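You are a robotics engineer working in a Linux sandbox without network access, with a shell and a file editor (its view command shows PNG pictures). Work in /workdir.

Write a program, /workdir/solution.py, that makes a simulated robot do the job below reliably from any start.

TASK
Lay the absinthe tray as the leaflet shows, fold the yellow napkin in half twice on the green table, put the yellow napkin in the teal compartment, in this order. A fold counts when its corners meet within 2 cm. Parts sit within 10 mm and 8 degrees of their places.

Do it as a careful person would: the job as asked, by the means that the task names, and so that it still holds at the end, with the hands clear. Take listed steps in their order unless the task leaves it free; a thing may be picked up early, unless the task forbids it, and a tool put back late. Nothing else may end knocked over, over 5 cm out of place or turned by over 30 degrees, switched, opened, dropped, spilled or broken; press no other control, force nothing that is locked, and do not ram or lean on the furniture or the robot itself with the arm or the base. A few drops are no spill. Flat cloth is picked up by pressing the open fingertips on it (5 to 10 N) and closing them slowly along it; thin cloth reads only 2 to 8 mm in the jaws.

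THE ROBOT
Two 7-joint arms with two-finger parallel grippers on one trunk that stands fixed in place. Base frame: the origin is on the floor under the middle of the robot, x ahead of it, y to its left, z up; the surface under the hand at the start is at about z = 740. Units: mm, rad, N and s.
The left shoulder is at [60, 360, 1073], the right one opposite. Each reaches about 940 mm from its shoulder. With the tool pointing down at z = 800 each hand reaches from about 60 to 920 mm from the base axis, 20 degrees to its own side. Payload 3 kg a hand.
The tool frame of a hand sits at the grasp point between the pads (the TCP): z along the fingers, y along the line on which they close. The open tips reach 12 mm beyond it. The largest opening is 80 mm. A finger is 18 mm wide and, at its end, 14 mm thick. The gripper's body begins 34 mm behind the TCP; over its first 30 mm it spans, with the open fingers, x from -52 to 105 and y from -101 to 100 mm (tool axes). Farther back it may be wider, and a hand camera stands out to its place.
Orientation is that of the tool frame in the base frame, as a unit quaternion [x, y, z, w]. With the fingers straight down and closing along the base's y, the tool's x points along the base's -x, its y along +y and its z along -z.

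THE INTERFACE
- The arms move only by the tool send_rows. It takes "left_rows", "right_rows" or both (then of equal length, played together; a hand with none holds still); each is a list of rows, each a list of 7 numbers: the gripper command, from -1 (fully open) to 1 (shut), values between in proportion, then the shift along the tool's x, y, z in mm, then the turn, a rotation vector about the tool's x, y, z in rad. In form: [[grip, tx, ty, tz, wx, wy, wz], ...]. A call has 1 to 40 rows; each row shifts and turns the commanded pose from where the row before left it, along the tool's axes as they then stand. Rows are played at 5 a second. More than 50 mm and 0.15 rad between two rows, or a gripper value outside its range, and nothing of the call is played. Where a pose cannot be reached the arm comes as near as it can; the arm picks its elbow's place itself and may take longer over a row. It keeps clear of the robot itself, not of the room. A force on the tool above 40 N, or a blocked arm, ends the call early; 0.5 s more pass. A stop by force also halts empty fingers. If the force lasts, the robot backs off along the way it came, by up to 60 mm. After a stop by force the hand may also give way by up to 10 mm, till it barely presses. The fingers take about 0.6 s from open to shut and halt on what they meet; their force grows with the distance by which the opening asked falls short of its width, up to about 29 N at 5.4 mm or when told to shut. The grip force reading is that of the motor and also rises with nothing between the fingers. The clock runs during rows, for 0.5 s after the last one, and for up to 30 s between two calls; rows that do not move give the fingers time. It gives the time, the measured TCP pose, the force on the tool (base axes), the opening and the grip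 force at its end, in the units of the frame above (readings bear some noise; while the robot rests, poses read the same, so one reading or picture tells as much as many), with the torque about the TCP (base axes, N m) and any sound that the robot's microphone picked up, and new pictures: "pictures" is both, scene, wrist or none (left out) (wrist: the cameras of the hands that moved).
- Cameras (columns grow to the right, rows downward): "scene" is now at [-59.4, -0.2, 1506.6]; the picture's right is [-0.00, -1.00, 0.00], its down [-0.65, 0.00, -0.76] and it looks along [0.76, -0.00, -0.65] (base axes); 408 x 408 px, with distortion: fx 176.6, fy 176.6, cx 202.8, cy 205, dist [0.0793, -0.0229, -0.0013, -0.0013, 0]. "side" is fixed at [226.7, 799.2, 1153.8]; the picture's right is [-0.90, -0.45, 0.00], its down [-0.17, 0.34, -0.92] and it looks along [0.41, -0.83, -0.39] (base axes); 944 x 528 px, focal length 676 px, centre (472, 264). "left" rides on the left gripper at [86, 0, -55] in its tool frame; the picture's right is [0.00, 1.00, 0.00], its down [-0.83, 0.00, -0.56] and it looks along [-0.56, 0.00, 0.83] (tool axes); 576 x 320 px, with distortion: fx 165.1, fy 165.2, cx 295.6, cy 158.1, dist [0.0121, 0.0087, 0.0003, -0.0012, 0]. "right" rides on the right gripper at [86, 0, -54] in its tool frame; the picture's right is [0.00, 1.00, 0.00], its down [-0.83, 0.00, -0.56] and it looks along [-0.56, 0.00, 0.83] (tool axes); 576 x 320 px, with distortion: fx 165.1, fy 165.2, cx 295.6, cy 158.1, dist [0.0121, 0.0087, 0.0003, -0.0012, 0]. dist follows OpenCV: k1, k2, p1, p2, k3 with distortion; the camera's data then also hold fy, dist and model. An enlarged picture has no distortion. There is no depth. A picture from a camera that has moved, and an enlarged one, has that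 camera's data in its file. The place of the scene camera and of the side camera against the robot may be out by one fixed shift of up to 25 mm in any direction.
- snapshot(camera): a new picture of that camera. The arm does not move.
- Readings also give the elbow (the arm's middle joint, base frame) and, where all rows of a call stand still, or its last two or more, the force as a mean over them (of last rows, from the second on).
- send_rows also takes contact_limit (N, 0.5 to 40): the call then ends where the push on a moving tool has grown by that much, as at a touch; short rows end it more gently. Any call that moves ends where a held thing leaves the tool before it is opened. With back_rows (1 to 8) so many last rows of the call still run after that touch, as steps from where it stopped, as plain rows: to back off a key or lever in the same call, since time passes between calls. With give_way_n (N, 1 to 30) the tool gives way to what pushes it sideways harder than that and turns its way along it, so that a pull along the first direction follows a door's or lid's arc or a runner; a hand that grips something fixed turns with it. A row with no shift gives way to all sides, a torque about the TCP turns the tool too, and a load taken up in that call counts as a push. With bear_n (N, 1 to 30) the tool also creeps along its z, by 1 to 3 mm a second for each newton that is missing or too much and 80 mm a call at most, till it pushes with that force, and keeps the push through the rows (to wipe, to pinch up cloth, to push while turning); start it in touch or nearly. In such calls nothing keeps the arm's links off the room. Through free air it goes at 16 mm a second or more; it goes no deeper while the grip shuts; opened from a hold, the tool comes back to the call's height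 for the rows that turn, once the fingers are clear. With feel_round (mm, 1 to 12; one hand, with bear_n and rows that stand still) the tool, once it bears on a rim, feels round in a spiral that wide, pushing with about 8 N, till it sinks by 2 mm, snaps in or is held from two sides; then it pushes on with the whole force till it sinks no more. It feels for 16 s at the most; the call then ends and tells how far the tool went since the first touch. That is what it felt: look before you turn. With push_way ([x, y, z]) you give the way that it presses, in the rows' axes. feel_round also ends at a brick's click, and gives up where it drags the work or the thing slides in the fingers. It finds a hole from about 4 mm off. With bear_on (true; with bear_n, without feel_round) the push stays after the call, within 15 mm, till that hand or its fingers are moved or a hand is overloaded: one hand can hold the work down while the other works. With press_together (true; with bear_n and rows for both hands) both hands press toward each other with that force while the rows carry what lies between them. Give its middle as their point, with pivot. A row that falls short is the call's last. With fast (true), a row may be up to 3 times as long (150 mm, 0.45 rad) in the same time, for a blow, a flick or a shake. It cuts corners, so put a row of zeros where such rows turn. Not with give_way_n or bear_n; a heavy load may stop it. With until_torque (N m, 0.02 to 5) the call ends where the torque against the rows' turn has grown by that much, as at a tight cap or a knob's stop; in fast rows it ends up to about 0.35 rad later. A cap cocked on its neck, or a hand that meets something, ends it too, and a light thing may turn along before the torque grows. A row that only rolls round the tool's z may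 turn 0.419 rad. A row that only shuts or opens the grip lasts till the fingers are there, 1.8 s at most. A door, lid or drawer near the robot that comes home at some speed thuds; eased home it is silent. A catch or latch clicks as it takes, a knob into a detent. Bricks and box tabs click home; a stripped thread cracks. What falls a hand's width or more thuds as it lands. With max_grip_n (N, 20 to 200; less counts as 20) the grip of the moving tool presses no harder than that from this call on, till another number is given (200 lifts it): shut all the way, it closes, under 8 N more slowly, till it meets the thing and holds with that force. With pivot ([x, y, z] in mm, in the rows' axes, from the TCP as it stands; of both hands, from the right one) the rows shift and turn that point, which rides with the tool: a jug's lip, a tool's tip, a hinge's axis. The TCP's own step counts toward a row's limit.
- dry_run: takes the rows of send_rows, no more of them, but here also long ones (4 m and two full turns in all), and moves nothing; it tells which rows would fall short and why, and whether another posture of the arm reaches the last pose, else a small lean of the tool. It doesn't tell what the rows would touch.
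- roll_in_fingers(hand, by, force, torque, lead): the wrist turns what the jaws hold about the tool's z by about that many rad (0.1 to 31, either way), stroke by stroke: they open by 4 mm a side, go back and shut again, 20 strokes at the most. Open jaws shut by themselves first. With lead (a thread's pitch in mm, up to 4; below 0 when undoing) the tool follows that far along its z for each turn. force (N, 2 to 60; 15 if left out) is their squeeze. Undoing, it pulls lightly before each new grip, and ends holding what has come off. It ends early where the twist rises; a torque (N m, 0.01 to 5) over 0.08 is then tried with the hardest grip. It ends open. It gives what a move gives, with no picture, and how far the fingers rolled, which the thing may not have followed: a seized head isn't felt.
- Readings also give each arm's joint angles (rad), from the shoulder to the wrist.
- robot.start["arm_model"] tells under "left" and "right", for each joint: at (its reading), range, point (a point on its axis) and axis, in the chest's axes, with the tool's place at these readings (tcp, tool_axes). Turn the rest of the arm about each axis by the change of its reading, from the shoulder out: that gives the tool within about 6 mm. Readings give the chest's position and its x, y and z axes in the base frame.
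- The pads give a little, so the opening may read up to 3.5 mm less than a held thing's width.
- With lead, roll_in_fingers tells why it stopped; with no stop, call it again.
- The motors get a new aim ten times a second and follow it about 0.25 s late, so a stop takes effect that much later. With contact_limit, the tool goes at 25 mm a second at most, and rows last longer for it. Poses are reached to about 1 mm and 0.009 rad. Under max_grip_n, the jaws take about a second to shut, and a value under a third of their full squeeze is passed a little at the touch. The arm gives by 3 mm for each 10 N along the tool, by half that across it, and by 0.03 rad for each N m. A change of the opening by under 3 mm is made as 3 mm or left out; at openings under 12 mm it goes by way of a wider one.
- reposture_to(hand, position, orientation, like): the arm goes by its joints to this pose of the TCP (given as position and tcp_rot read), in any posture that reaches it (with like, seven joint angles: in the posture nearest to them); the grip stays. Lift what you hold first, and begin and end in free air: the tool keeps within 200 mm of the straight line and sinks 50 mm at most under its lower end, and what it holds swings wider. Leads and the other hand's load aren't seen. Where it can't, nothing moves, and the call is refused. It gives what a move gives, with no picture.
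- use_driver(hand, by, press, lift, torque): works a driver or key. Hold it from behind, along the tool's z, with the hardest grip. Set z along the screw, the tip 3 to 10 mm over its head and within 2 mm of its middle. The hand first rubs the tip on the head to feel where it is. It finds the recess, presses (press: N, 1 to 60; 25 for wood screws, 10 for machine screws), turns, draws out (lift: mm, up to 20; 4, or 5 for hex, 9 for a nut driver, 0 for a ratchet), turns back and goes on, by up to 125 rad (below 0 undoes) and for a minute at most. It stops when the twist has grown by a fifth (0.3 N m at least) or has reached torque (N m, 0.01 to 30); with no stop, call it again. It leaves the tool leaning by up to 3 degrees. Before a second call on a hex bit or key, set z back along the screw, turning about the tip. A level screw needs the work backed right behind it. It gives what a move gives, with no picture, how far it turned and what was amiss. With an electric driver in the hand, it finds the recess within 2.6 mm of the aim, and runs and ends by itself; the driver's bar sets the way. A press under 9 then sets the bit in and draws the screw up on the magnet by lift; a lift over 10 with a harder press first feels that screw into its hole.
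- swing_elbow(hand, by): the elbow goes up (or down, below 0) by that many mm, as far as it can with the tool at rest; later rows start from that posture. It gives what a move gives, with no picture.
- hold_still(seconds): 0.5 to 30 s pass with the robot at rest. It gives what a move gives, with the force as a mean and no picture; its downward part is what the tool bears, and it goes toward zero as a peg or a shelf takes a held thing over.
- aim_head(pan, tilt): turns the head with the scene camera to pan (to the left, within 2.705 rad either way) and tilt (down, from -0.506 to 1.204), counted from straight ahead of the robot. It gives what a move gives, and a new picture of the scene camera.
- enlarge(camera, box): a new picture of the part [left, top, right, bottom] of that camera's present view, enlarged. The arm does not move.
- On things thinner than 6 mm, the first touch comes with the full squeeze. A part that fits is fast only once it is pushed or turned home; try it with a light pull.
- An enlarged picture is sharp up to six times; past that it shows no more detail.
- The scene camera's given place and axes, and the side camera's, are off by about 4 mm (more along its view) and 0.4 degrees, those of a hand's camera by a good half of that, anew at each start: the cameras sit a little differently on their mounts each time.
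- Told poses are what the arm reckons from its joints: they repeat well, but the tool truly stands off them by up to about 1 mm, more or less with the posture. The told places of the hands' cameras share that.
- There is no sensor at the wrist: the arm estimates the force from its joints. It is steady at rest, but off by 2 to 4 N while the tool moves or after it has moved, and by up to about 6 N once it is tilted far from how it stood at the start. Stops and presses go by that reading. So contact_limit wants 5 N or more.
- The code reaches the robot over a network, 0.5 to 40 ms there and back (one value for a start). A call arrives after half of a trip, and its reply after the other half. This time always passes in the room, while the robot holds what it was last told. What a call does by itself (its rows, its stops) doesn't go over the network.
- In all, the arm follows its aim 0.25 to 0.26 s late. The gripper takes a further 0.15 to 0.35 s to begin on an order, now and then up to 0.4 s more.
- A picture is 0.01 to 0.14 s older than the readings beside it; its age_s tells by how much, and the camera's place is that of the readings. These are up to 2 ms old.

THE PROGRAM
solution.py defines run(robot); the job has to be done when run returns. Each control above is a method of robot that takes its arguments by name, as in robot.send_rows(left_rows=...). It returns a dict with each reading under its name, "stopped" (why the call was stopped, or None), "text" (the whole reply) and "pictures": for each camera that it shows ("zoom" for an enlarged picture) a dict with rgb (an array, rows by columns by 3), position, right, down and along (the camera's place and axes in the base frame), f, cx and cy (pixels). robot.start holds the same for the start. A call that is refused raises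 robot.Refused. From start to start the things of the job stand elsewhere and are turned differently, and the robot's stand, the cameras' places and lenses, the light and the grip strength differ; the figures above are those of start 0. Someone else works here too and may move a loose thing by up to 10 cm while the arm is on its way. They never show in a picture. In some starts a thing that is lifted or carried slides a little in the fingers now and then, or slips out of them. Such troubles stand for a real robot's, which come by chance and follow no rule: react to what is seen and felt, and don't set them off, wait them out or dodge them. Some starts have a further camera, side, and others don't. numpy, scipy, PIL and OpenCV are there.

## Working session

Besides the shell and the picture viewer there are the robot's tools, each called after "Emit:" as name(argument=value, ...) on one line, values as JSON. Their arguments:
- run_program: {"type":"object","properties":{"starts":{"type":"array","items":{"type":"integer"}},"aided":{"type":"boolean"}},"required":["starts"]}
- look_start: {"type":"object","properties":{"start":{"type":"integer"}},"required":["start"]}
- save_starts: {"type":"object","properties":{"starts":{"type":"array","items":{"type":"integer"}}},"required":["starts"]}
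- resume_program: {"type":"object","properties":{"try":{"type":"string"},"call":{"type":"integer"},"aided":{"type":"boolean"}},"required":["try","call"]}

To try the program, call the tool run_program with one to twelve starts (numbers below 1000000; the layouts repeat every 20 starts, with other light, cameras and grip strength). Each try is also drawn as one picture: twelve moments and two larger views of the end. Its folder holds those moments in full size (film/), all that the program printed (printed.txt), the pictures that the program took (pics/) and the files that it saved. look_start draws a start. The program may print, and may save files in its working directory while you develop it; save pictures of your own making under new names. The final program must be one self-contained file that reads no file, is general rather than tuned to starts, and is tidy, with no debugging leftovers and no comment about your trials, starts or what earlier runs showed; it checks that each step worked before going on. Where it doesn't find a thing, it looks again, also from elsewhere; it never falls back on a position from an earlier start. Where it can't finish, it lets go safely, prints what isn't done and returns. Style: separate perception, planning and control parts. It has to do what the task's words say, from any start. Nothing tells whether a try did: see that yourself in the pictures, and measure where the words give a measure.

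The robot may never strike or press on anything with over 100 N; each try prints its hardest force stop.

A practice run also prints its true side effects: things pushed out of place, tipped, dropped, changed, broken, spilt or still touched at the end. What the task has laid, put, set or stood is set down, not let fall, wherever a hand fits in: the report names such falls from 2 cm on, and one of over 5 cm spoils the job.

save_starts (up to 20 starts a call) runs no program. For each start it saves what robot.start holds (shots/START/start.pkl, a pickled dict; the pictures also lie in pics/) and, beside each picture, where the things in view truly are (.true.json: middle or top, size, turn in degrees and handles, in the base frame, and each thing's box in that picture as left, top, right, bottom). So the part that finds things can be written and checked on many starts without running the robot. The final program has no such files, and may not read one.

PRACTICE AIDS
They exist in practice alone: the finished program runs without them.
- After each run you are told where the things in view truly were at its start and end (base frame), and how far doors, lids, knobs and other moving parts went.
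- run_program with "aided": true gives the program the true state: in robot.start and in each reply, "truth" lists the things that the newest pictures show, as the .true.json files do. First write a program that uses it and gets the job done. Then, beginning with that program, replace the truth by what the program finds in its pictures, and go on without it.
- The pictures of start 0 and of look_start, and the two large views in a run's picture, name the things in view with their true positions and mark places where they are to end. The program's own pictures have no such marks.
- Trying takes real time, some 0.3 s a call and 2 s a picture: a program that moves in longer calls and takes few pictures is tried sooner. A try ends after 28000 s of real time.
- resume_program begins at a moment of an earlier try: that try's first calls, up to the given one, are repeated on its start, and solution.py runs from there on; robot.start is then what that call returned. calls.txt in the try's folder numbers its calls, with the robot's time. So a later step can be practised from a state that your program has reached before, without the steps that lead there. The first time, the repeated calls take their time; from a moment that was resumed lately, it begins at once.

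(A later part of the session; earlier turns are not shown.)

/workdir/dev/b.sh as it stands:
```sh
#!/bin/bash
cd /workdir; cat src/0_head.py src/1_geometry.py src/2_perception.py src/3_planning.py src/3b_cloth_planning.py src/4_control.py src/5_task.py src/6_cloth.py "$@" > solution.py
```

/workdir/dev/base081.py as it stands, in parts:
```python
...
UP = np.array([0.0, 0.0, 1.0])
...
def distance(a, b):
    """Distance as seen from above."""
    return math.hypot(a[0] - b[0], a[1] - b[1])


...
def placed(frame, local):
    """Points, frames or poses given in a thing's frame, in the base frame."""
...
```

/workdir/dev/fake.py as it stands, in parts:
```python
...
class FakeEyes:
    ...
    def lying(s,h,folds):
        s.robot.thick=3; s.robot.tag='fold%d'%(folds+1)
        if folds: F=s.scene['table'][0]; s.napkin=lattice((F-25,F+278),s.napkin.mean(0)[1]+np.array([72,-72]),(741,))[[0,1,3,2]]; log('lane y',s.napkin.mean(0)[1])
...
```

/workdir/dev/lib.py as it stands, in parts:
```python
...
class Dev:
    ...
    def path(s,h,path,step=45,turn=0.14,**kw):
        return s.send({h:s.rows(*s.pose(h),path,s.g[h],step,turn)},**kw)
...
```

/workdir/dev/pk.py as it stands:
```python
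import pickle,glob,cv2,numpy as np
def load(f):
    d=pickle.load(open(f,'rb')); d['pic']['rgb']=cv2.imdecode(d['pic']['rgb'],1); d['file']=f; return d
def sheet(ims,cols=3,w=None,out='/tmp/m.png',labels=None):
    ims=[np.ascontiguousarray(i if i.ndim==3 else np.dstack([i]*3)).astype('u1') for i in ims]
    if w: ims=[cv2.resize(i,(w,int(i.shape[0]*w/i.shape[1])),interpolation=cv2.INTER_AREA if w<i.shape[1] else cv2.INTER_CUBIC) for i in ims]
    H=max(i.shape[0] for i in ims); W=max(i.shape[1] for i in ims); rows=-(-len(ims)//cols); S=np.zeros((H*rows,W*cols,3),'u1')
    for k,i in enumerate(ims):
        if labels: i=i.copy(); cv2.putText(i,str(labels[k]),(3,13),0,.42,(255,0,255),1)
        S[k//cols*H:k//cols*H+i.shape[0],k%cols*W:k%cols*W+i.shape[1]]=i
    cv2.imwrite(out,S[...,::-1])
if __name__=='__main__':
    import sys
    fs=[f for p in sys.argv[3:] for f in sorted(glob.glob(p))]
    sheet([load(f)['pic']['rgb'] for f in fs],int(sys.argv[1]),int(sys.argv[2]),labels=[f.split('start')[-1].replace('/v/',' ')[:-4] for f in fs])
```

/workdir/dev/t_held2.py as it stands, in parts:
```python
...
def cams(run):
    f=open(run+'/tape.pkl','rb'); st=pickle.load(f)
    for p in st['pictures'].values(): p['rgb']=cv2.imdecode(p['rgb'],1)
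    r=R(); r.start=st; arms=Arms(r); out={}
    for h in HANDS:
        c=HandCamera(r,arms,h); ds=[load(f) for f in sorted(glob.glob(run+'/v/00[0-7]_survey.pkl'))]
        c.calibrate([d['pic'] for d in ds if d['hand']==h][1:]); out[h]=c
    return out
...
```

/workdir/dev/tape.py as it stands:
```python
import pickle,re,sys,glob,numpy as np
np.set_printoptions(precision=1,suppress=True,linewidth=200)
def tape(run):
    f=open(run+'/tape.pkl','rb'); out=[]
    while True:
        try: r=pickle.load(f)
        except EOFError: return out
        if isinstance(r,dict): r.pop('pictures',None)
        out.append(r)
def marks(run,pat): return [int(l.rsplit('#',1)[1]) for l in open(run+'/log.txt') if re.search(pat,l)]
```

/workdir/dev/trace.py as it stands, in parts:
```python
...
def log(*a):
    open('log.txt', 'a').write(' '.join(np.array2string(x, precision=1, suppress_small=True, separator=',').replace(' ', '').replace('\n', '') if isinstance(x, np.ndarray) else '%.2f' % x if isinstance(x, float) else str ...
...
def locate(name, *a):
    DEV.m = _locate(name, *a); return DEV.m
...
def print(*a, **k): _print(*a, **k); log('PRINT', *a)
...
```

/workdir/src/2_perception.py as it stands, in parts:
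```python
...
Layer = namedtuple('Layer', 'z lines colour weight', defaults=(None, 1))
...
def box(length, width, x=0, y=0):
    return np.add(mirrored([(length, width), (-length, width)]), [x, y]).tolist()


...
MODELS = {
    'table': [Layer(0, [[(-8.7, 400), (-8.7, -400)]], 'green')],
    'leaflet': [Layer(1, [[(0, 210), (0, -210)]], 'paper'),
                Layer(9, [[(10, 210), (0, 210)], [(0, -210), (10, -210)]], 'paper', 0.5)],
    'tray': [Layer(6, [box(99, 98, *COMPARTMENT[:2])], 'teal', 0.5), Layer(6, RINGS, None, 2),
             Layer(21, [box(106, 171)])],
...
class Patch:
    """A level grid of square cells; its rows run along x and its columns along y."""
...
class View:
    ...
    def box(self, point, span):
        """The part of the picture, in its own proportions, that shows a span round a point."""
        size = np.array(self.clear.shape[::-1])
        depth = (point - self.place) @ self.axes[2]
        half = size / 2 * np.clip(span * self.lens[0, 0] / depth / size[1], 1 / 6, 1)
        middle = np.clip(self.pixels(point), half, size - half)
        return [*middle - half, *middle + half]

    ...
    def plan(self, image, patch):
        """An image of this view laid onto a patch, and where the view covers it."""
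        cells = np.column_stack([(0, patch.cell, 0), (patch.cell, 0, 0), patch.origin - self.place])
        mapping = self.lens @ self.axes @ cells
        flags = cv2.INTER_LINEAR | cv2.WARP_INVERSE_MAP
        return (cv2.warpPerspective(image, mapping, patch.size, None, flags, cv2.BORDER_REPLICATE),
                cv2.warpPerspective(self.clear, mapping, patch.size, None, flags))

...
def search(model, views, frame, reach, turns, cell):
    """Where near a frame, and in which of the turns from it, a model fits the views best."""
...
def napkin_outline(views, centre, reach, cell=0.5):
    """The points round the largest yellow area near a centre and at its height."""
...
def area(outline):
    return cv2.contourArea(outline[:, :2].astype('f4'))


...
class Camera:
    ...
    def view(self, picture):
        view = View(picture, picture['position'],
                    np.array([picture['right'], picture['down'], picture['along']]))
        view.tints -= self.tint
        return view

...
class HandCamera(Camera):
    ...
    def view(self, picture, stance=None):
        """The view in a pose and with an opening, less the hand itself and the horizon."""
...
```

```bash
cd /workdir; grep -h "held thing" runs/0[5-8]*/log.txt 2>/dev/null | grep STOP | wc -l; python3 - <<'EOF'
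import glob,re
for f in sorted(glob.glob('/workdir/runs/0[5-8]*/log.txt')):
    name=None; n=0
    for l in open(f):
        if l.startswith('PLAN'): name=l.split()[1]
        if 'STOP' in l and 'held thing' in l and name not in(None,'saucer'):
            print(f[14:26],name,re.search(r'row \d+',l).group(),re.findall(r'\[[^\]]*\]',l)[:2])
EOF
grep -c "LAID glass" runs/0[5-8]*/log.txt | grep -v ":0" | wc -l
```

```text
104
059_start242 spoon row 15 ['[13.2,440.1,-68.2]', '[548.6,74.5,853.4,-2.4,0.5,-0.]']
059_start243 glass row 3 ['[-0.3,-0.1,0.2]', '[670.6,218.2,887.9,1.,0.4,-0.]']
059_start243 spoon row 11 ['[-6.3,57.1,2.]', '[564.9,157.1,791.,-1.3,0.,0.]']
059_start243 spoon row 10 ['[3.7,454.6,-94.1]', '[559.9,-34.,831.9,0.9,-0.,0.]']
059_start245 cube row 8 ['[-0.5,0.3,-1.8]', '[564.9,138.2,938.2,-0.8,0.3,0.]']
065_start421 cube row 11 ['[0.5,0.2,0.3]', '[524.5,-38.8,756.1,2.4,0.3,0.]']
065_start422 spoon row 10 ['[17.8,579.4,-87.2]', '[551.,215.,834.4,-2.7,0.5,0.]']
065_start424 carafe row 3 ['[-0.2,-0.6,0.4]', '[653.3,-60.2,863.1,1.3,-0.,0.]']
065_start425 glass row 3 ['[0.2,0.,-0.2]', '[518.3,469.2,887.8,-0.5,0.3,-0.]']
065_start425 glass row 6 ['[-65.6,599.8,-7.3]', '[533.9,330.8,896.7,-0.7,0.3,-0.]']
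066_start428 glass row 3 ['[-0.2,-0.5,0.6]', '[537.3,-239.3,887.4,1.1,-0.,-0.]']
066_start431 carafe row 7 ['[-123.,344.,-6.3]', '[763.1,-170.9,866.7,0.8,0.3,0.]']
066_start433 glass row 6 ['[-24.4,503.5,-13.7]', '[541.9,99.1,890.3,1.4,0.,-0.]']
066_start434 cube row 13 ['[0.8,0.3,0.6]', '[525.9,21.6,756.1,-0.7,0.3,0.]']
081_start751 carafe row 6 ['[-144.9,407.6,-8.5]', '[741.3,-108.7,864.5,1.,0.4,-0.]']
081_start757 spoon row 1 ['[-0.2,0.1,23.6]', '[577.6,90.9,785.6,-3.1,0.2,0.]']
084_start798 spoon row 14 ['[-17.6,91.1,1.3]', '[404.,61.1,791.7,-0.1,-0.2,-0.]']
084_start798 spoon row 8 ['[-190.4,473.,-115.]', '[525.5,-2.8,811.,2.5,0.,0.]']
086_start802 carafe row 4 ['[-0.1,-0.2,0.4]', '[812.6,105.8,864.2,-0.5,0.2,-0.]']
086_start803 spoon row 9 ['[-22.,509.9,-107.6]', '[534.8,21.5,818.4,2.1,0.,0.]']
086_start817 spoon row 18 ['[-1.3,-0.2,0.1]', '[575.2,89.8,789.1,-0.,0.,-0.]']
086_start818 glass row 6 ['[70.2,72.8,-1.5]', '[611.,282.8,891.5,-0.9,-0.,-0.]']
60
```

```bash
cd /workdir; for r in 059_start243 065_start425 066_start428 066_start433 066_start431 081_start751 065_start424; do echo == $r; grep -A25 "STOP.*held thing" runs/$r/log.txt | grep -E "STOP.*held|(rec|NOTFOUND|MISS) (glass|carafe)|LAID (glass|carafe)" | cut -c1-170 | head -6;  done; python3 - <<'EOF'
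import sys; sys.path.insert(0,'/workdir/dev')
from tape import *
T=tape('/workdir/runs/086_start818')
for i in range(84,90):
    r=T[i]; print(i,r['time_s'],r['left_position'],r['left_opening'],r['left_finger_force'],[(t['centre'],t.get('tilt')) for t in r.get('truth') or [] if t['name'].endswith('glass')], [l for l in r['text'].split('\n') if 'sound' in l or 'thud' in l or 'heard' in l])
EOF
ls runs/086_start818/film
```

```text
== 059_start243
  STOP right stopped in row 3 (right hand): the held thing left the tool; the comma [-0.3,-0.1,0.2] [670.6,218.2,887.9,1.,0.4,-0.] []
LAID glass [2.2,0.,0.] t 169.2
  STOP left stopped in row 11 (left hand): the held thing left the tool; the comma [-6.3,57.1,2.] [564.9,157.1,791.,-1.3,0.,0.] []
  STOP right stopped in row 10 (right hand): the held thing left the tool; the comm [3.7,454.6,-94.1] [559.9,-34.,831.9,0.9,-0.,0.] []
== 065_start425
  STOP left stopped in row 3 (left hand): the held thing left the tool; the comman [0.2,0.,-0.2] [518.3,469.2,887.8,-0.5,0.3,-0.] [0.2,0.1,-0.4,2.6,0.9,0.3,-1.5] []
  rec glass fit 0.52 err [1.,1.9,0.,-0.] cpu 0.09
  STOP left stopped in row 6 (left hand): the held thing left the tool; the comman [-65.6,599.8,-7.3] [533.9,330.8,896.7,-0.7,0.3,-0.] [0.1,0.1,0.,2.6,0.8,0.3,-1.3] []
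  MISS glass 8 12 fit 0.04 err [-16.1,88.6,-2.,-0.] moved 16
  rec glass fit 0.23 err [-8.7,10.1,-2.,-0.] cpu 0.95
  MISS glass 1 35 fit 0.19 err [-1.3,-2.5,-2.,-0.] moved 2
== 066_start428
  STOP right stopped in row 3 (right hand): the held thing left the tool; the comma [-0.2,-0.5,0.6] [537.3,-239.3,887.4,1.1,-0.,-0.] [0.2,0.1,0.,2.4,-0.,0.6,-0.9] [] #95
  rec glass fit 0.41 err [5.1,-1.3,0.,-0.] cpu 0.06 #110
LAID glass misfit 0.71 true [1.9,5.9,0.,-0.] t 239.60 #127
== 066_start433
  STOP right stopped in row 5 (right hand): the held thing left the tool; the comma [-0.4,0.5,-21.9] [382.4,244.4,811.4,1.6,0.,0.4] [1.2,0.7,-0.1,1.8,-0.6,0.6,0.] [] #46
  rec glass fit 0.45 err [-0.3,0.,0.,0.] cpu 0.06 #63
  STOP right stopped in row 5 (right hand): the held thing left the tool; the comma [0.2,-0.1,-26.8] [381.,244.6,805.6,1.6,0.,0.4] [1.2,0.7,-0.1,1.8,-0.5,0.5,0.] [] #75
  rec glass fit 0.44 err [-0.3,0.,0.,0.] cpu 0.06 #92
  STOP right stopped in row 6 (right hand): the held thing left the tool; the comma [-24.4,503.5,-13.7] [541.9,99.1,890.3,1.4,0.,-0.] [0.6,0.6,0.1,1.7,-0.1,0.8,-0.6] [] #
  MISS glass 8 12 fit 0.05 err [4.8,68.1,0.,0.] moved 15 #139
== 066_start431
  STOP right stopped in row 7 (right hand): the held thing left the tool; the comma [-123.,344.,-6.3] [763.1,-170.9,866.7,0.8,0.3,0.] [0.1,0.7,0.2,1.7,0.2,0.5,-0.8] [] #4
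  MISS carafe 8 12 fit 0.04 err [-28.5,89.6,1.,0.] moved 10 #57
  rec carafe fit 0.54 err [0.7,-0.3,0.,0.] cpu 0.59 #57
  rec glass fit 0.35 err [-0.6,0.1,0.,0.] cpu 0.06 #57
LAID carafe misfit 0.50 true [1.9,1.7,0.,-0.] t 144.20 #75
  STOP right stopped in row 7 (right hand): the held thing left the tool; the comma [-1.4,0.,-0.1] [542.5,174.5,831.6,1.6,-0.,0.4] [1.,0.8,-0.1,1.7,-0.5,0.5,-0.3] [] #85
== 081_start751
  STOP right stopped in row 6 (right hand): the held thing left the tool; the comma [-144.9,407.6,-8.5] [741.3,-108.7,864.5,1.,0.4,-0.] [0.2,0.7,0.2,1.7,0.2,0.5,-0.9] [] 
  MISS carafe 8 12 fit 0.05 err [-4.2,42.5,1.,0.] moved 16 #57
  rec carafe fit 0.50 err [0.2,-1.9,0.,-0.] cpu 0.64 #57
  rec glass fit 0.41 err [-0.,-0.8,0.,0.] cpu 0.07 #57
LAID carafe misfit 0.18 true [2.,-2.5,0.,0.] t 150.10 #75
== 065_start424
  STOP right stopped in row 3 (right hand): the held thing left the tool; the comma [-0.2,-0.6,0.4] [653.3,-60.2,863.1,1.3,-0.,0.] [0.3,0.6,0.2,1.8,-0.1,0.8,-0.8] []
  rec carafe fit 0.60 err [-1.4,-0.2,1.,-0.] cpu 0.06
  rec glass fit 0.51 err [-0.2,-0.5,0.,0.] cpu 0.09
84 162.9 [708.3, 381.3, 858.0] 71.0 20.5 [([709.0, 381.0, 803.0], 0)] []
85 164.2 [707.6, 381.7, 890.0] 71.0 20.6 [([708.0, 381.0, 835.0], 0)] []
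86 165.9 [611.0, 282.8, 891.5] 0.0 12.7 [([586.0, 262.0, 777.0], 86)] []
87 167.4 [611.3, 282.8, 891.6] 0.0 17.2 [([590.0, 261.0, 775.0], 88)] []
88 168.5 [611.0, 282.6, 939.6] 0.0 16.9 [([590.0, 261.0, 775.0], 88)] []
89 173.3 [340.0, 680.6, 1079.7] 0.0 16.5 [([590.0, 261.0, 775.0], 88)] []
00_0s.png
01_40s.png
02_66s.png
03_97s.png
04_121s.png
05_143s.png
06_173s.png
07_212s.png
08_255s.png
09_322s.png
10_383s.png
11_431s.png
```

```bash
cd /workdir; sed -n '/#87/,/LAID cube/p' runs/086_start817/log.txt | grep -v "rec \|see .* 8 12" | cut -c1-190; python3 dev/pk.py 4 450 'runs/086_start817/v/*find_spoon*' 'runs/086_start817/v/*find_cube*'
```

```text
PRINT Looking again: stopped in row 18 (left hand): the held thing left the tool; the commanded pose is now the measured one #87
  MISS spoon 8 12 fit 0.00 err [65.9,394.,19.,-42.6] moved 16 #104
PLAN spoon left cost 3.0 spot None yaw -172 pitch 10 rel roll 0 spin 0 cpu 0.3 #104
  see spoon 1 35 fit 0.82 err [-0.9,-1.1,1.,0.5] moved 3 #112
  see spoon 1 35 fit 0.80 err [-2.,-0.6,1.,0.3] moved 1 #114
  picked spoon 9.00 37.90 #117
  stays glass best 0.17 [1.3,-0.5,0.,0.] open 9.00 #120
  slide 0 true [2.7,-0.,-2.5] #121
  see spoon 1 14 fit 0.37 err [0.1,-1.3,3.,0.1] moved 1 #127
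LAID spoon misfit 0.15 true [2.3,-1.9,-3.,0.] t 252.10 #127
PLAN cube left cost 3.5 spot None yaw -64 pitch 0 rel roll 0 spin 180 cpu 0.2 #127
  see cube 1 35 fit 0.82 err [-0.1,-0.,0.,-0.8] moved 1 #129
  see cube 1 35 fit 0.80 err [-0.5,0.1,0.,-0.1] moved 0 #131
  picked cube 15.20 37.90 #134
  stays spoon best 0.36 [-0.7,-1.,3.,-0.7] open 15.20 #137
  MISS cube 1 4 fit 0.36 err [0.,-0.4,0.,-0.3] moved 1 #143
  MISS cube 2 14 fit 0.23 err [8.3,-2.7,0.,7.1] moved 9 #145
  MISS cube 3 14 fit 0.23 err [8.4,-2.7,0.,7.1] moved 9 #147
PRINT Looking again: the cube is not where it was put #147
  MISS cube 8 12 fit 0.20 err [0.6,0.1,0.,1.3] moved 1 #162
  NOTFOUND cube fit 0.17 err [-0.2,0.7,0.,-0.] cpu 1.52 #162
  MISS cube 8 12 fit 0.31 err [1.6,0.3,0.,3.6] moved 2 #173
  NOTFOUND cube fit 0.21 err [-0.2,0.7,0.,-0.] cpu 1.51 #173
  see cube 1 4 fit 0.57 err [-0.4,-0.1,0.,-0.3] moved 1 #190
LAID cube misfit 0.15 true [-0.2,-2.4,0.,0.] t 339.40 #190
```

View /tmp/m.png

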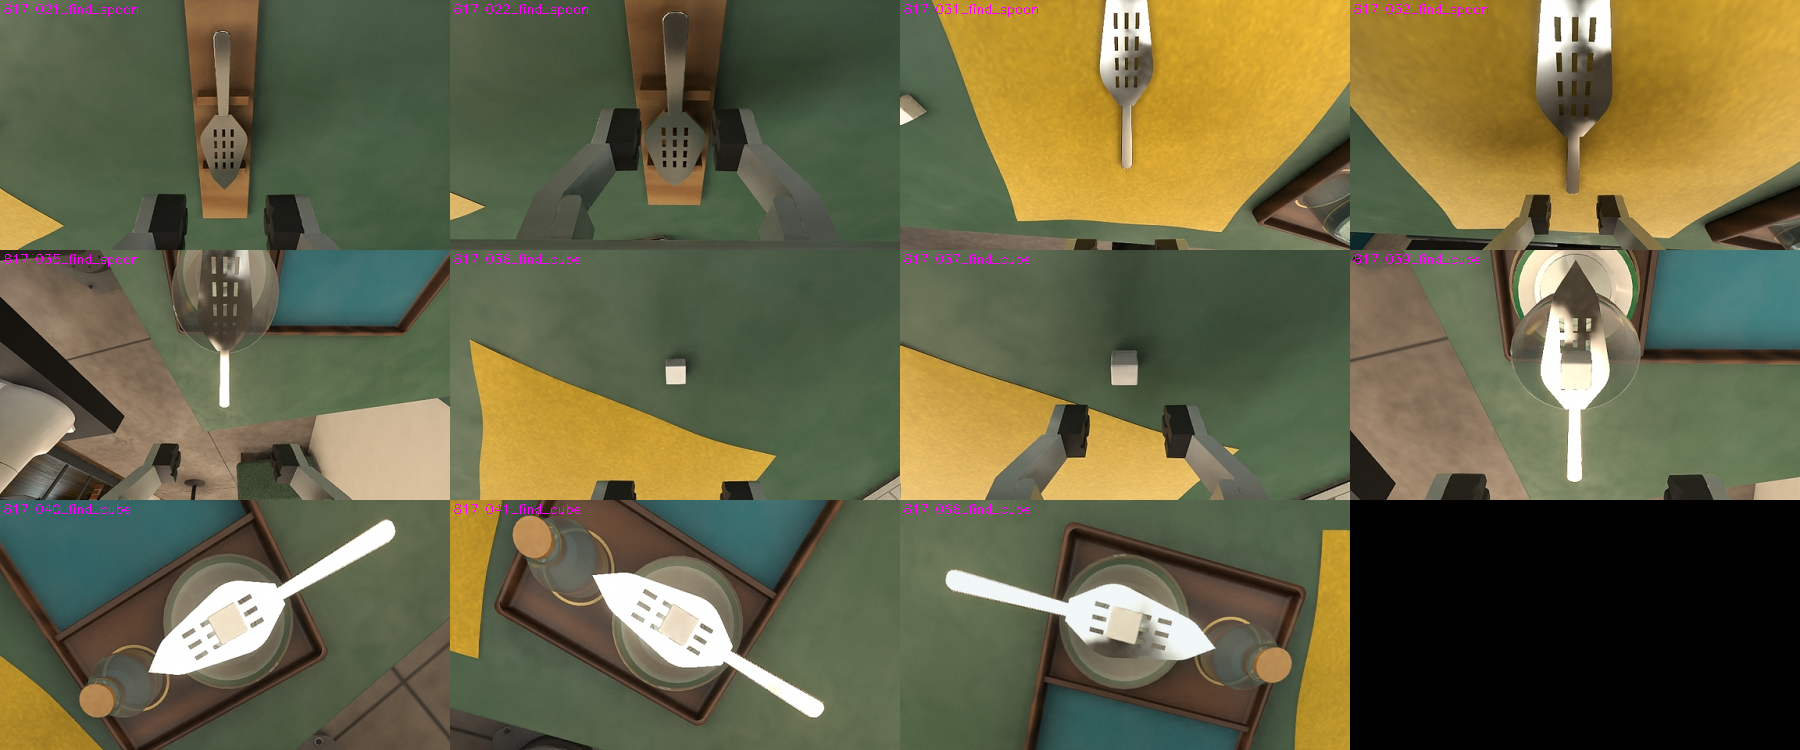

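```bash
cd /workdir; bash dev/b.sh; cat > dev/t_cube.py <<'EOF'
import sys,glob; sys.path[:0]=['/workdir/dev','/workdir']
from t_held2 import *
V=dict(cur=MODELS['cube'],top=[Layer(16,[box(8,8)])],both=[Layer(16,[box(8,8)],None,2),Layer(0,[box(8,8)])],weak=[Layer(16,[box(8,8)],'white',.3),Layer(16,[box(8,8)],None,2),Layer(0,[box(8,8)],None,.7)])
res={k:dict(pos=[],neg=[]) for k in V}
for run in sorted(glob.glob('runs/08[146]_*')):
    try: C=cams(run)
    except Exception as e: continue
    for f in sorted(glob.glob(run+'/v/*find_cube.pkl')+glob.glob(run+'/v/*find_spoon.pkl')):
        d=load(f); T=d['truth']
        if T['spoon'][2]<860: continue
        pos=T['cube'][2]>860; v=C[d['hand']].view(d['pic'],(d['pose'],d['opening']))
        G=T['cube']+[1,-1,0,.03] if pos else placed(T['spoon'],(25.3,0,0,0)); G[2]=880
        s=''
        for k,m in V.items():
            MODELS['cube']=m; r=locate('cube',[v],G,14,.2); e=distance(r.frame,T['cube']) if pos else 0
            res[k]['pos' if pos else 'neg'].append((r.fit,e)); s+=' %s %.2f %4.1f'%(k,r.fit,e)
        if pos: print(f[5:],s)
for k in V: print(k,'neg',np.sort(np.array(res[k]['neg'])[:,0])[::-1][:8].round(2).tolist(),'pos',np.sort(np.array(res[k]['pos'])[:,0])[:8].round(2).tolist(),'wrong',(np.array(res[k]['pos'])[:,1]>3).sum())
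EOF
python3 dev/t_cube.py
```

```text
081_start742/v/028_find_cube.pkl  cur 0.45  1.5 top 0.61  1.6 both 0.47  1.5 weak 0.50  1.5
081_start743/v/075_find_cube.pkl  cur 0.54  0.9 top 0.45 16.5 both 0.38 16.4 weak 0.40 16.5
081_start746/v/042_find_cube.pkl  cur 0.58  0.6 top 0.72  0.6 both 0.63  0.6 weak 0.64  0.5
081_start748/v/034_find_cube.pkl  cur 0.37 16.8 top 0.45 16.8 both 0.38 16.8 weak 0.39 16.8
081_start750/v/090_find_cube.pkl  cur 0.64  1.3 top 0.76  1.3 both 0.67  1.3 weak 0.68  1.3
081_start751/v/044_find_cube.pkl  cur 0.67  1.3 top 0.77  1.3 both 0.65  1.3 weak 0.68  1.3
081_start753/v/208_find_cube.pkl  cur 0.62  0.4 top 0.79  0.5 both 0.66  0.4 weak 0.68  0.4
081_start756/v/028_find_cube.pkl  cur 0.64  1.0 top 0.80  1.0 both 0.65  0.9 weak 0.69  1.0
081_start757/v/050_find_cube.pkl  cur 0.48  1.1 top 0.68 16.0 both 0.57 15.8 weak 0.52 16.1
084_start780/v/032_find_cube.pkl  cur 0.62  1.4 top 0.80  1.6 both 0.67  1.4 weak 0.68  1.5
084_start781/v/054_find_cube.pkl  cur 0.27  8.8 top 0.62  2.1 both 0.52  1.8 weak 0.49  2.1
084_start787/v/038_find_cube.pkl  cur 0.39  0.9 top 0.43 15.6 both 0.26 20.3 weak 0.41  0.8
084_start789/v/040_find_cube.pkl  cur 0.52  0.6 top 0.67  0.6 both 0.62  0.6 weak 0.59  0.6
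084_start791/v/044_find_cube.pkl  cur 0.67  1.1 top 0.75  1.2 both 0.65  1.2 weak 0.69  1.2
084_start794/v/080_find_cube.pkl  cur 0.51  1.0 top 0.77  1.0 both 0.65  0.9 weak 0.63  1.0
084_start796/v/028_find_cube.pkl  cur 0.61  1.6 top 0.82  1.6 both 0.65  1.5 weak 0.68  1.6
084_start798/v/210_find_cube.pkl  cur 0.47  1.0 top 0.69  1.0 both 0.59  0.9 weak 0.58  1.0
084_start799/v/030_find_cube.pkl  cur 0.41 15.3 top 0.64  0.9 both 0.55  0.9 weak 0.52  0.9
086_start802/v/058_find_cube.pkl  cur 0.51  0.8 top 0.69  1.1 both 0.57  0.8 weak 0.59  0.9
086_start803/v/042_find_cube.pkl  cur 0.57  0.4 top 0.74  0.4 both 0.61  0.4 weak 0.63  0.4
086_start804/v/036_find_cube.pkl  cur 0.50  1.9 top 0.61  1.5 both 0.57  1.9 weak 0.55  1.7
086_start805/v/031_find_cube.pkl  cur 0.70  0.3 top 0.79  0.3 both 0.65  0.3 weak 0.70  0.3
086_start808/v/036_find_cube.pkl  cur 0.61  1.0 top 0.78  0.9 both 0.61  1.1 weak 0.66  1.0
086_start810/v/033_find_cube.pkl  cur 0.53  0.4 top 0.66  0.4 both 0.61  0.4 weak 0.59  0.4
086_start812/v/029_find_cube.pkl  cur 0.51  0.9 top 0.61  0.4 both 0.55  0.8 weak 0.55  0.7
086_start813/v/044_find_cube.pkl  cur 0.60  0.8 top 0.70  0.8 both 0.61  0.7 weak 0.62  0.8
086_start814/v/041_find_cube.pkl  cur 0.27 15.2 top 0.46  6.9 both 0.38  6.5 weak 0.31 15.5
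086_start816/v/029_find_cube.pkl  cur 0.68  0.3 top 0.79  0.4 both 0.68  0.4 weak 0.71  0.4
086_start817/v/039_find_cube.pkl  cur 0.23  9.2 top 0.53 16.1 both 0.38 16.2 weak 0.35 16.2
086_start817/v/040_find_cube.pkl  cur 0.20 15.5 top 0.22 13.5 both 0.21 18.4 weak 0.19 18.2
086_start817/v/041_find_cube.pkl  cur 0.20 19.4 top 0.26 18.1 both 0.21 18.6 weak 0.22 18.2
086_start817/v/066_find_cube.pkl  cur 0.58  0.4 top 0.59  0.4 both 0.59  0.4 weak 0.58  0.4
cur neg [0.33, 0.3, 0.27, 0.27, 0.27, 0.26, 0.26, 0.26] pos [0.2, 0.2, 0.23, 0.27, 0.27, 0.37, 0.39, 0.41] wrong 7
top neg [0.39, 0.37, 0.33, 0.31, 0.3, 0.3, 0.3, 0.3] pos [0.22, 0.26, 0.43, 0.45, 0.45, 0.46, 0.53, 0.59] wrong 8
both neg [0.31, 0.29, 0.28, 0.27, 0.25, 0.24, 0.24, 0.23] pos [0.21, 0.21, 0.26, 0.38, 0.38, 0.38, 0.38, 0.47] wrong 8
weak neg [0.33, 0.31, 0.27, 0.27, 0.25, 0.25, 0.25, 0.24] pos [0.19, 0.22, 0.31, 0.35, 0.39, 0.4, 0.41, 0.49] wrong 7
```

```bash
cd /workdir; cat > dev/t_cube.py <<'EOF'
import sys,glob,os; sys.path[:0]=['/workdir/dev','/workdir']
from t_held2 import *
if not os.path.exists('/tmp/cubes.pkl'):
  D=[]
  for run in sorted(glob.glob('runs/08[146]_*')):
    try: C=cams(run)
    except Exception as e: continue
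    for f in sorted(glob.glob(run+'/v/*find_cube.pkl')+glob.glob(run+'/v/*find_spoon.pkl')):
        d=load(f); T=d['truth']
        if T['spoon'][2]<860: continue
        pos=T['cube'][2]>860; v=C[d['hand']].view(d['pic'],(d['pose'],d['opening']))
        G=T['cube'].copy() if pos else placed(T['spoon'],(25.3,0,0,0)); G[2]=880
        D.append((f[5:],pos,v,G))
  pickle.dump(D,open('/tmp/cubes.pkl','wb'))
D=pickle.load(open('/tmp/cubes.pkl','rb'))
if __name__=='__main__':
  V=dict(cur=MODELS['cube'],top=[Layer(16,[box(8,8)])])
  for k,m in V.items():
   for reach in (5,9):
    for cell in (.5,1):
      R=[(pos,search(m,[v],G+[1,-1,0,.0],reach,[-.1,0,.1],cell),G,f) for f,pos,v,G in D]
      print(k,reach,cell,'neg',np.sort([r.fit for p,r,G,f in R if not p])[::-1][:6].round(2).tolist(),'pos',np.sort([r.fit for p,r,G,f in R if p])[:6].round(2).tolist(),'wrong',[(f[9:18],round(r.fit,2),round(distance(r.frame,G))) for p,r,G,f in R if p and distance(r.frame,G)>3])
  ims=[]
  for f,pos,v,G in D:
    if pos:
        t,_=v.plan(v.tints,Patch(G[:3]+UP*16,25,.3)); g=np.exp(t[...,2:]+[0,0,0]+np.dstack([t[...,0],0*t[...,0],t[...,1]])); ims.append(np.clip(g/np.percentile(g,99)*255,0,255))
  sheet(ims,11)
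EOF
python3 dev/t_cube.py
```

```text
cur 5 0.5 neg [0.22, 0.21, 0.21, 0.21, 0.21, 0.21] pos [0.35, 0.39, 0.39, 0.4, 0.44, 0.45] wrong []
cur 5 1 neg [0.18, 0.17, 0.17, 0.16, 0.16, 0.15] pos [0.18, 0.2, 0.22, 0.24, 0.25, 0.28] wrong []
cur 9 0.5 neg [0.33, 0.33, 0.27, 0.27, 0.27, 0.25] pos [0.35, 0.38, 0.4, 0.41, 0.44, 0.46] wrong []
cur 9 1 neg [0.31, 0.29, 0.24, 0.24, 0.24, 0.23] pos [0.17, 0.18, 0.24, 0.26, 0.27, 0.3] wrong [('817/v/040', 0.18, 9)]
top 5 0.5 neg [0.28, 0.28, 0.27, 0.26, 0.26, 0.26] pos [0.46, 0.53, 0.54, 0.55, 0.57, 0.6] wrong []
top 5 1 neg [0.21, 0.21, 0.2, 0.19, 0.19, 0.19] pos [0.22, 0.23, 0.24, 0.29, 0.3, 0.31] wrong []
top 9 0.5 neg [0.42, 0.36, 0.31, 0.3, 0.3, 0.29] pos [0.45, 0.52, 0.54, 0.6, 0.61, 0.61] wrong []
top 9 1 neg [0.32, 0.3, 0.26, 0.23, 0.23, 0.22] pos [0.21, 0.22, 0.27, 0.34, 0.34, 0.37] wrong [('817/v/040', 0.22, 10)]
```

View /tmp/m.png

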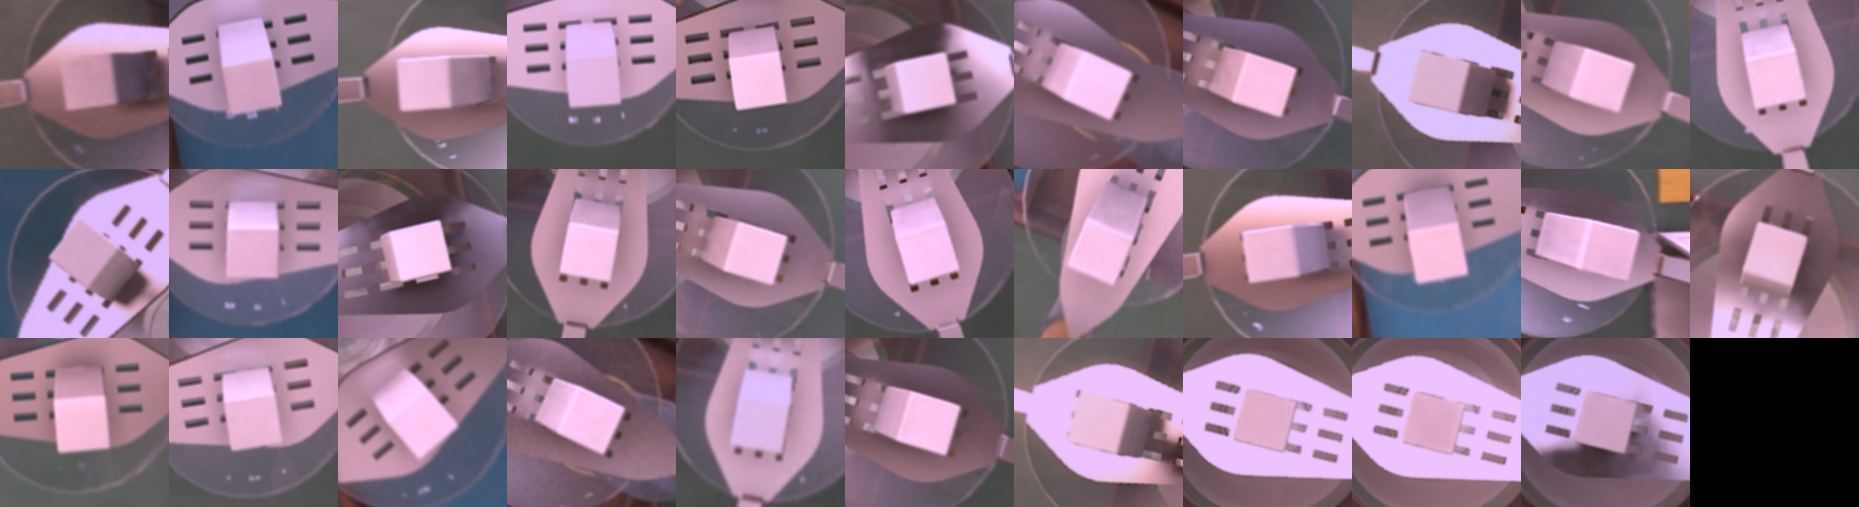

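```bash
cd /workdir; for n in spoon glass carafe saucer; do echo $n; grep -hE "(see|MISS) $n [123] 14" runs/08[146]_*/log.txt | awk '{print $6 ($1=="MISS"?"M":"") ($3>1?"/"$3:"")}' | sort -n | xargs; done; echo approach; for n in spoon glass carafe saucer cube; do echo $n; grep -hE "(see|MISS) $n 1 35" runs/08[146]_*/log.txt | awk '{print $6 ($1=="MISS"?"M":"")}' | sort -n | head -16| xargs; done; echo survey; for n in spoon glass carafe saucer cube rest tray leaflet table; do echo $n $(grep -hE "(rec|NOTFOUND) $n .*#12$" runs/08[146]_*/log.txt | awk '{print $4 ($1=="NOTFOUND"?"M":"")}' | sort -n | head -8| xargs); done; grep -h "stays\|HASMOVED" runs/08[146]_*/log.txt | awk '{print $1,$2,$4}' | sort -k2,2 -k3,3n | awk '{a[$2]=a[$2]" "$3($1=="HASMOVED"?"H":"")} END{for(k in a)print k,a[k]}'
```

```text
spoon
0.14M 0.16M/2 0.16M/3 0.32M 0.34 0.35 0.37 0.39 0.43 0.44 0.45 0.45 0.45 0.46 0.46 0.47 0.47 0.47 0.47 0.47/2 0.47/3 0.48 0.48 0.48 0.48 0.49 0.50 0.50 0.50 0.51 0.52 0.53 0.55 0.56 0.58
glass
0.36 0.37 0.38 0.39 0.40 0.40 0.41 0.42 0.42 0.43 0.44 0.44 0.45 0.45 0.46 0.46 0.46 0.47 0.47 0.47 0.47 0.48 0.48 0.49 0.50 0.51 0.51 0.51 0.51 0.53 0.57
carafe
0.46 0.47 0.51 0.52 0.52 0.53 0.54 0.54 0.54 0.55 0.56 0.56 0.57 0.58 0.58 0.58 0.58 0.60 0.60 0.62 0.63 0.63 0.64 0.65 0.65 0.66 0.66 0.66 0.67 0.69 0.69 0.71 0.71 0.72
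saucer
0.82 0.83 0.83 0.85 0.85 0.85 0.86 0.87 0.87/2 0.88 0.89 0.89 0.89 0.89 0.90 0.90 0.90 0.90 0.90 0.90 0.90 0.90/3 0.91 0.91 0.91 0.91 0.91 0.92 0.92 0.92 0.92 0.92 0.93 0.93 0.93 0.93 0.94 0.95/2 0.95/2 0.95/3 0.96/3
approach
spoon
0.40 0.40 0.45 0.50 0.53 0.54 0.56 0.56 0.58 0.62 0.63 0.63 0.64 0.64 0.64 0.64
glass
0.08M 0.08M 0.08M 0.09M 0.09M 0.10M 0.11M 0.25 0.32 0.33 0.33 0.33 0.34 0.34 0.35 0.36
carafe
0.18M 0.52 0.55 0.57 0.57 0.58 0.60 0.62 0.62 0.63 0.63 0.64 0.64 0.64 0.65 0.65
saucer
0.09M 0.13M 0.32M 0.32M 0.37 0.44 0.44 0.45 0.45 0.45 0.45 0.45 0.45 0.45 0.45 0.46
cube
0.67 0.67 0.68 0.69 0.69 0.70 0.71 0.71 0.71 0.71 0.72 0.72 0.73 0.73 0.73 0.73
survey
spoon 0.59 0.62 0.63 0.66 0.66 0.66 0.67 0.68
glass 0.34 0.35 0.36 0.37 0.38 0.39 0.39 0.40
carafe 0.34 0.36 0.50 0.51 0.53 0.54 0.55 0.59
saucer 0.71 0.75 0.77 0.78 0.79 0.81 0.81 0.82
cube 0.26 0.35 0.41 0.42 0.44 0.44 0.47 0.48
rest 0.74 0.76 0.76 0.77 0.79 0.79 0.79 0.79
tray 0.81 0.82 0.82 0.82 0.83 0.83 0.83 0.83
leaflet 0.63 0.68 0.68 0.70 0.71 0.71 0.71 0.72
table 0.71 0.75 0.77 0.78 0.78 0.80 0.84 0.85
saucer  0.73 0.73 0.73 0.74 0.74 0.74 0.74 0.75 0.75 0.75 0.75 0.76 0.76 0.76 0.76 0.76 0.77 0.77 0.78 0.78 0.79 0.79 0.79 0.79 0.80 0.80 0.81 0.84 0.84 0.85 0.85
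glass  0.10 0.11 0.12 0.13 0.13 0.14 0.14 0.14 0.14 0.15 0.15 0.15 0.16 0.16 0.16 0.16 0.17 0.17 0.17 0.17 0.17 0.17 0.17 0.18 0.19 0.19 0.19 0.20 0.22 0.22 0.22
spoon  0.27 0.29 0.30 0.31 0.32 0.33 0.33 0.35 0.35 0.35 0.36 0.36 0.36 0.36 0.37 0.38 0.40 0.41 0.41 0.47 0.50 0.51 0.53 0.56 0.56 0.58 0.58 0.58 0.60
tray  0.32 0.33 0.34 0.35 0.36 0.36 0.37 0.37 0.38 0.38 0.38 0.38 0.39 0.39 0.40 0.40 0.41 0.41 0.42 0.42 0.43 0.43 0.43 0.44 0.44 0.44 0.45 0.45 0.45 0.46 0.46 0.46 0.47 0.47 0.47 0.49 0.51H 0.52 0.52 0.52 0.53 0.53 0.56 0.56 0.57 0.57 0.57 0.57 0.58 0.58 0.58 0.58 0.59 0.59 0.59 0.59 0.60 0.61 0.61 0.62 0.63 0.63 0.63 0.64 0.64 0.64 0.65 0.65
```

```bash
cd /workdir; cat > dev/t_rect.py <<'EOF'
import sys,glob,os; sys.path[:0]=['/workdir/dev','/workdir']
from t_held2 import *
for run in sorted(glob.glob('runs/08[0146]_*')):
    try: C=cams(run)
    except Exception as e: continue
    s=''
    for f in sorted(glob.glob(run+'/v/*lying.pkl')+glob.glob(run+'/v/*_end.pkl')):
        d=load(f); T=d['truth']; v=C[d['hand']].view(d['pic'],(d['pose'],d['opening']))
        o=napkin_outline([v],T['napkin_c']*[1,1,0]+[0,0,750 if 'end' in f else 742],260)
        if o is None: continue
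        K=T['napkin']; S=max(np.linalg.norm(a-b) for a in K for b in K)
        w,l=sorted(cv2.minAreaRect(o[:,:2].astype('f4'))[1]); s+=' | %3.0f %3.0f %.2f'%(w,l,area(o)/9e4)+(' S%.0f'%S if l<250 else '')
    if s: print(run[5:],s[:230])
EOF
python3 dev/t_rect.py
```

```text
080_start684  | 307 314 0.99 | 167 318 0.52 | 167 173 0.28 S59 | 168 174 0.28 S59 | 173 178 0.28 S60 | 149 252 0.30
080_start685  | 307 314 0.99 | 166 300 0.49 | 142 170 0.23 S84 | 148 172 0.24 S86 | 151 185 0.26 S87 | 147 167 0.24 S91
080_start701  | 307 314 0.99 | 165 319 0.52 | 163 172 0.27 S55 | 163 173 0.27 S55 | 169 175 0.27 S55 | 164 173 0.27 S55 | 164 173 0.26 S57 | 165 173 0.26 S57 | 164 173 0.26 S57
080_start704  | 306 313 0.98 | 153 312 0.49 | 156 161 0.25 S13 | 156 160 0.25 S14 | 159 165 0.26 S13 | 154 156 0.24 S14
080_start705  | 306 314 0.99 | 166 295 0.48 | 166 274 0.46 | 166 217 0.36 S241 | 166 216 0.36 S241
080_start719  | 307 314 0.99 | 166 320 0.52 | 167 174 0.28 S67 | 168 174 0.28 S66 | 174 175 0.27 S68 | 168 172 0.27 S68 | 168 176 0.27 S68 | 141 233 0.27 S175
081_start742  | 308 316 1.00 | 155 312 0.49 | 157 159 0.25 S14 | 158 158 0.25 S13 | 159 159 0.25 S13 | 156 158 0.25 S13 | 158 165 0.25 S13 | 150 159 0.23 S28
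081_start743  | 307 312 0.98 | 155 310 0.49 | 158 158 0.25 S12 | 158 158 0.25 S14 | 156 165 0.25 S14 | 158 158 0.25 S14 | 156 162 0.25 S14 | 153 156 0.24 S11
081_start746  | 307 314 0.99 | 152 308 0.48 | 155 158 0.25 S26 | 153 158 0.25 S27 | 152 163 0.25 S28 | 151 157 0.24 S27
081_start748  | 307 312 0.98 | 155 313 0.49 | 157 160 0.25 S12 | 158 159 0.25 S13 | 156 164 0.26 S13 | 148 155 0.22 S33
081_start750  | 307 314 0.99 | 155 314 0.50 | 157 159 0.25 S11 | 156 159 0.25 S10 | 158 165 0.25 S10 | 156 161 0.25 S10 | 157 160 0.25 S10 | 154 157 0.24 S14
081_start751  | 306 313 0.98 | 151 282 0.44 | 152 274 0.43 | 152 270 0.42 | 123 157 0.19 S63 | 122 158 0.19 S63 | 122 158 0.19 S63 | 122 158 0.19 S63 | 122 157 0.19 S63 | 122 158 0.19 S63
081_start753  | 307 314 0.99 | 153 311 0.49 | 157 161 0.25 S13 | 157 158 0.25 S14 | 159 163 0.26 S13 | 153 156 0.24 S14
081_start756  | 308 314 1.00 | 153 312 0.50 | 156 158 0.25 S13 | 156 157 0.25 S13 | 155 164 0.25 S14 | 155 158 0.25 S14 | 157 161 0.25 S13 | 147 157 0.20 S34
081_start757  | 308 314 0.99 | 307 314 0.99 | 154 312 0.49 | 157 161 0.25 S11 | 158 159 0.25 S12 | 157 159 0.25 S11 | 156 160 0.25 S11 | 157 163 0.25 S13 | 152 157 0.24 S19
084_start780  | 307 314 0.99 | 155 311 0.49 | 155 160 0.25 S12 | 156 159 0.25 S12 | 157 157 0.25 S13 | 161 161 0.26 S12 | 155 157 0.25 S23
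084_start781  | 308 314 0.99 | 154 313 0.49 | 156 163 0.25 S11 | 157 161 0.25 S11 | 155 163 0.25 S12 | 153 157 0.24 S13
084_start787  | 307 314 0.99 | 307 314 0.99 | 153 312 0.49 | 157 157 0.25 S11 | 156 157 0.25 S11 | 156 164 0.25 S11 | 153 153 0.24 S10
084_start789  | 308 314 0.99 | 307 314 0.99 | 153 312 0.49 | 156 160 0.25 S11 | 156 159 0.25 S11 | 156 165 0.25 S11 | 152 152 0.24 S16
084_start791  | 305 313 0.98 | 155 312 0.49 | 158 160 0.25 S13 | 156 161 0.25 S14 | 156 165 0.26 S13 | 154 158 0.24 S11
084_start794  | 306 313 0.98 | 152 314 0.49 | 157 160 0.25 S13 | 157 160 0.26 S13 | 158 159 0.26 S13 | 155 158 0.25 S11 | 155 159 0.25 S12 | 154 159 0.25 S12
084_start796  | 307 313 0.99 | 153 310 0.49 | 154 160 0.25 S20 | 154 159 0.25 S21 | 152 161 0.25 S21 | 153 156 0.24 S18
084_start798  | 306 310 0.97 | 155 310 0.49 | 156 157 0.25 S14 | 156 157 0.25 S14 | 156 164 0.26 S15 | 151 152 0.24 S23
084_start799  | 306 313 0.98 | 307 313 0.98 | 154 311 0.49 | 158 159 0.25 S11 | 156 160 0.25 S11 | 155 164 0.25 S12 | 151 151 0.24 S17
086_start802  | 308 314 0.99 | 155 310 0.49 | 159 159 0.25 S11 | 157 162 0.25 S11 | 155 163 0.25 S11 | 153 153 0.24 S17
086_start803  | 303 310 0.95 | 155 312 0.49 | 156 158 0.25 S12 | 156 157 0.25 S12 | 156 164 0.25 S12 | 152 152 0.24 S24
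086_start804  | 307 314 0.99 | 153 310 0.49 | 157 159 0.25 S12 | 156 160 0.25 S12 | 156 164 0.25 S12 | 153 154 0.24 S11
086_start805  | 307 313 0.98 | 153 310 0.49 | 157 158 0.25 S13 | 154 159 0.25 S13 | 154 160 0.24 S13 | 152 152 0.24 S11
086_start808  | 307 312 0.98 | 154 312 0.49 | 156 160 0.25 S14 | 157 162 0.25 S15 | 156 162 0.25 S14 | 150 156 0.24 S10
086_start810  | 307 314 0.99 | 154 312 0.49 | 159 160 0.26 S17 | 156 160 0.25 S17 | 154 160 0.25 S17 | 153 157 0.24 S17
086_start812  | 307 314 0.99 | 153 311 0.49 | 158 159 0.25 S22 | 157 159 0.25 S22 | 156 163 0.25 S21 | 154 155 0.24 S12
086_start813  | 308 314 0.99 | 154 311 0.50 | 158 162 0.25 S11 | 155 163 0.25 S12 | 156 163 0.25 S11 | 153 155 0.24 S10
086_start814  | 307 314 0.99 | 153 313 0.49 | 159 160 0.25 S11 | 158 161 0.25 S11 | 164 167 0.26 S12 | 152 158 0.24 S9
086_start816  | 307 314 0.99 | 153 311 0.49 | 156 160 0.25 S14 | 153 161 0.25 S14 | 152 162 0.25 S13 | 152 154 0.24 S14
086_start817  | 303 311 0.97 | 307 312 0.98 | 154 311 0.49 | 158 159 0.25 S10 | 157 159 0.25 S10 | 155 161 0.25 S11 | 153 154 0.24 S10
```

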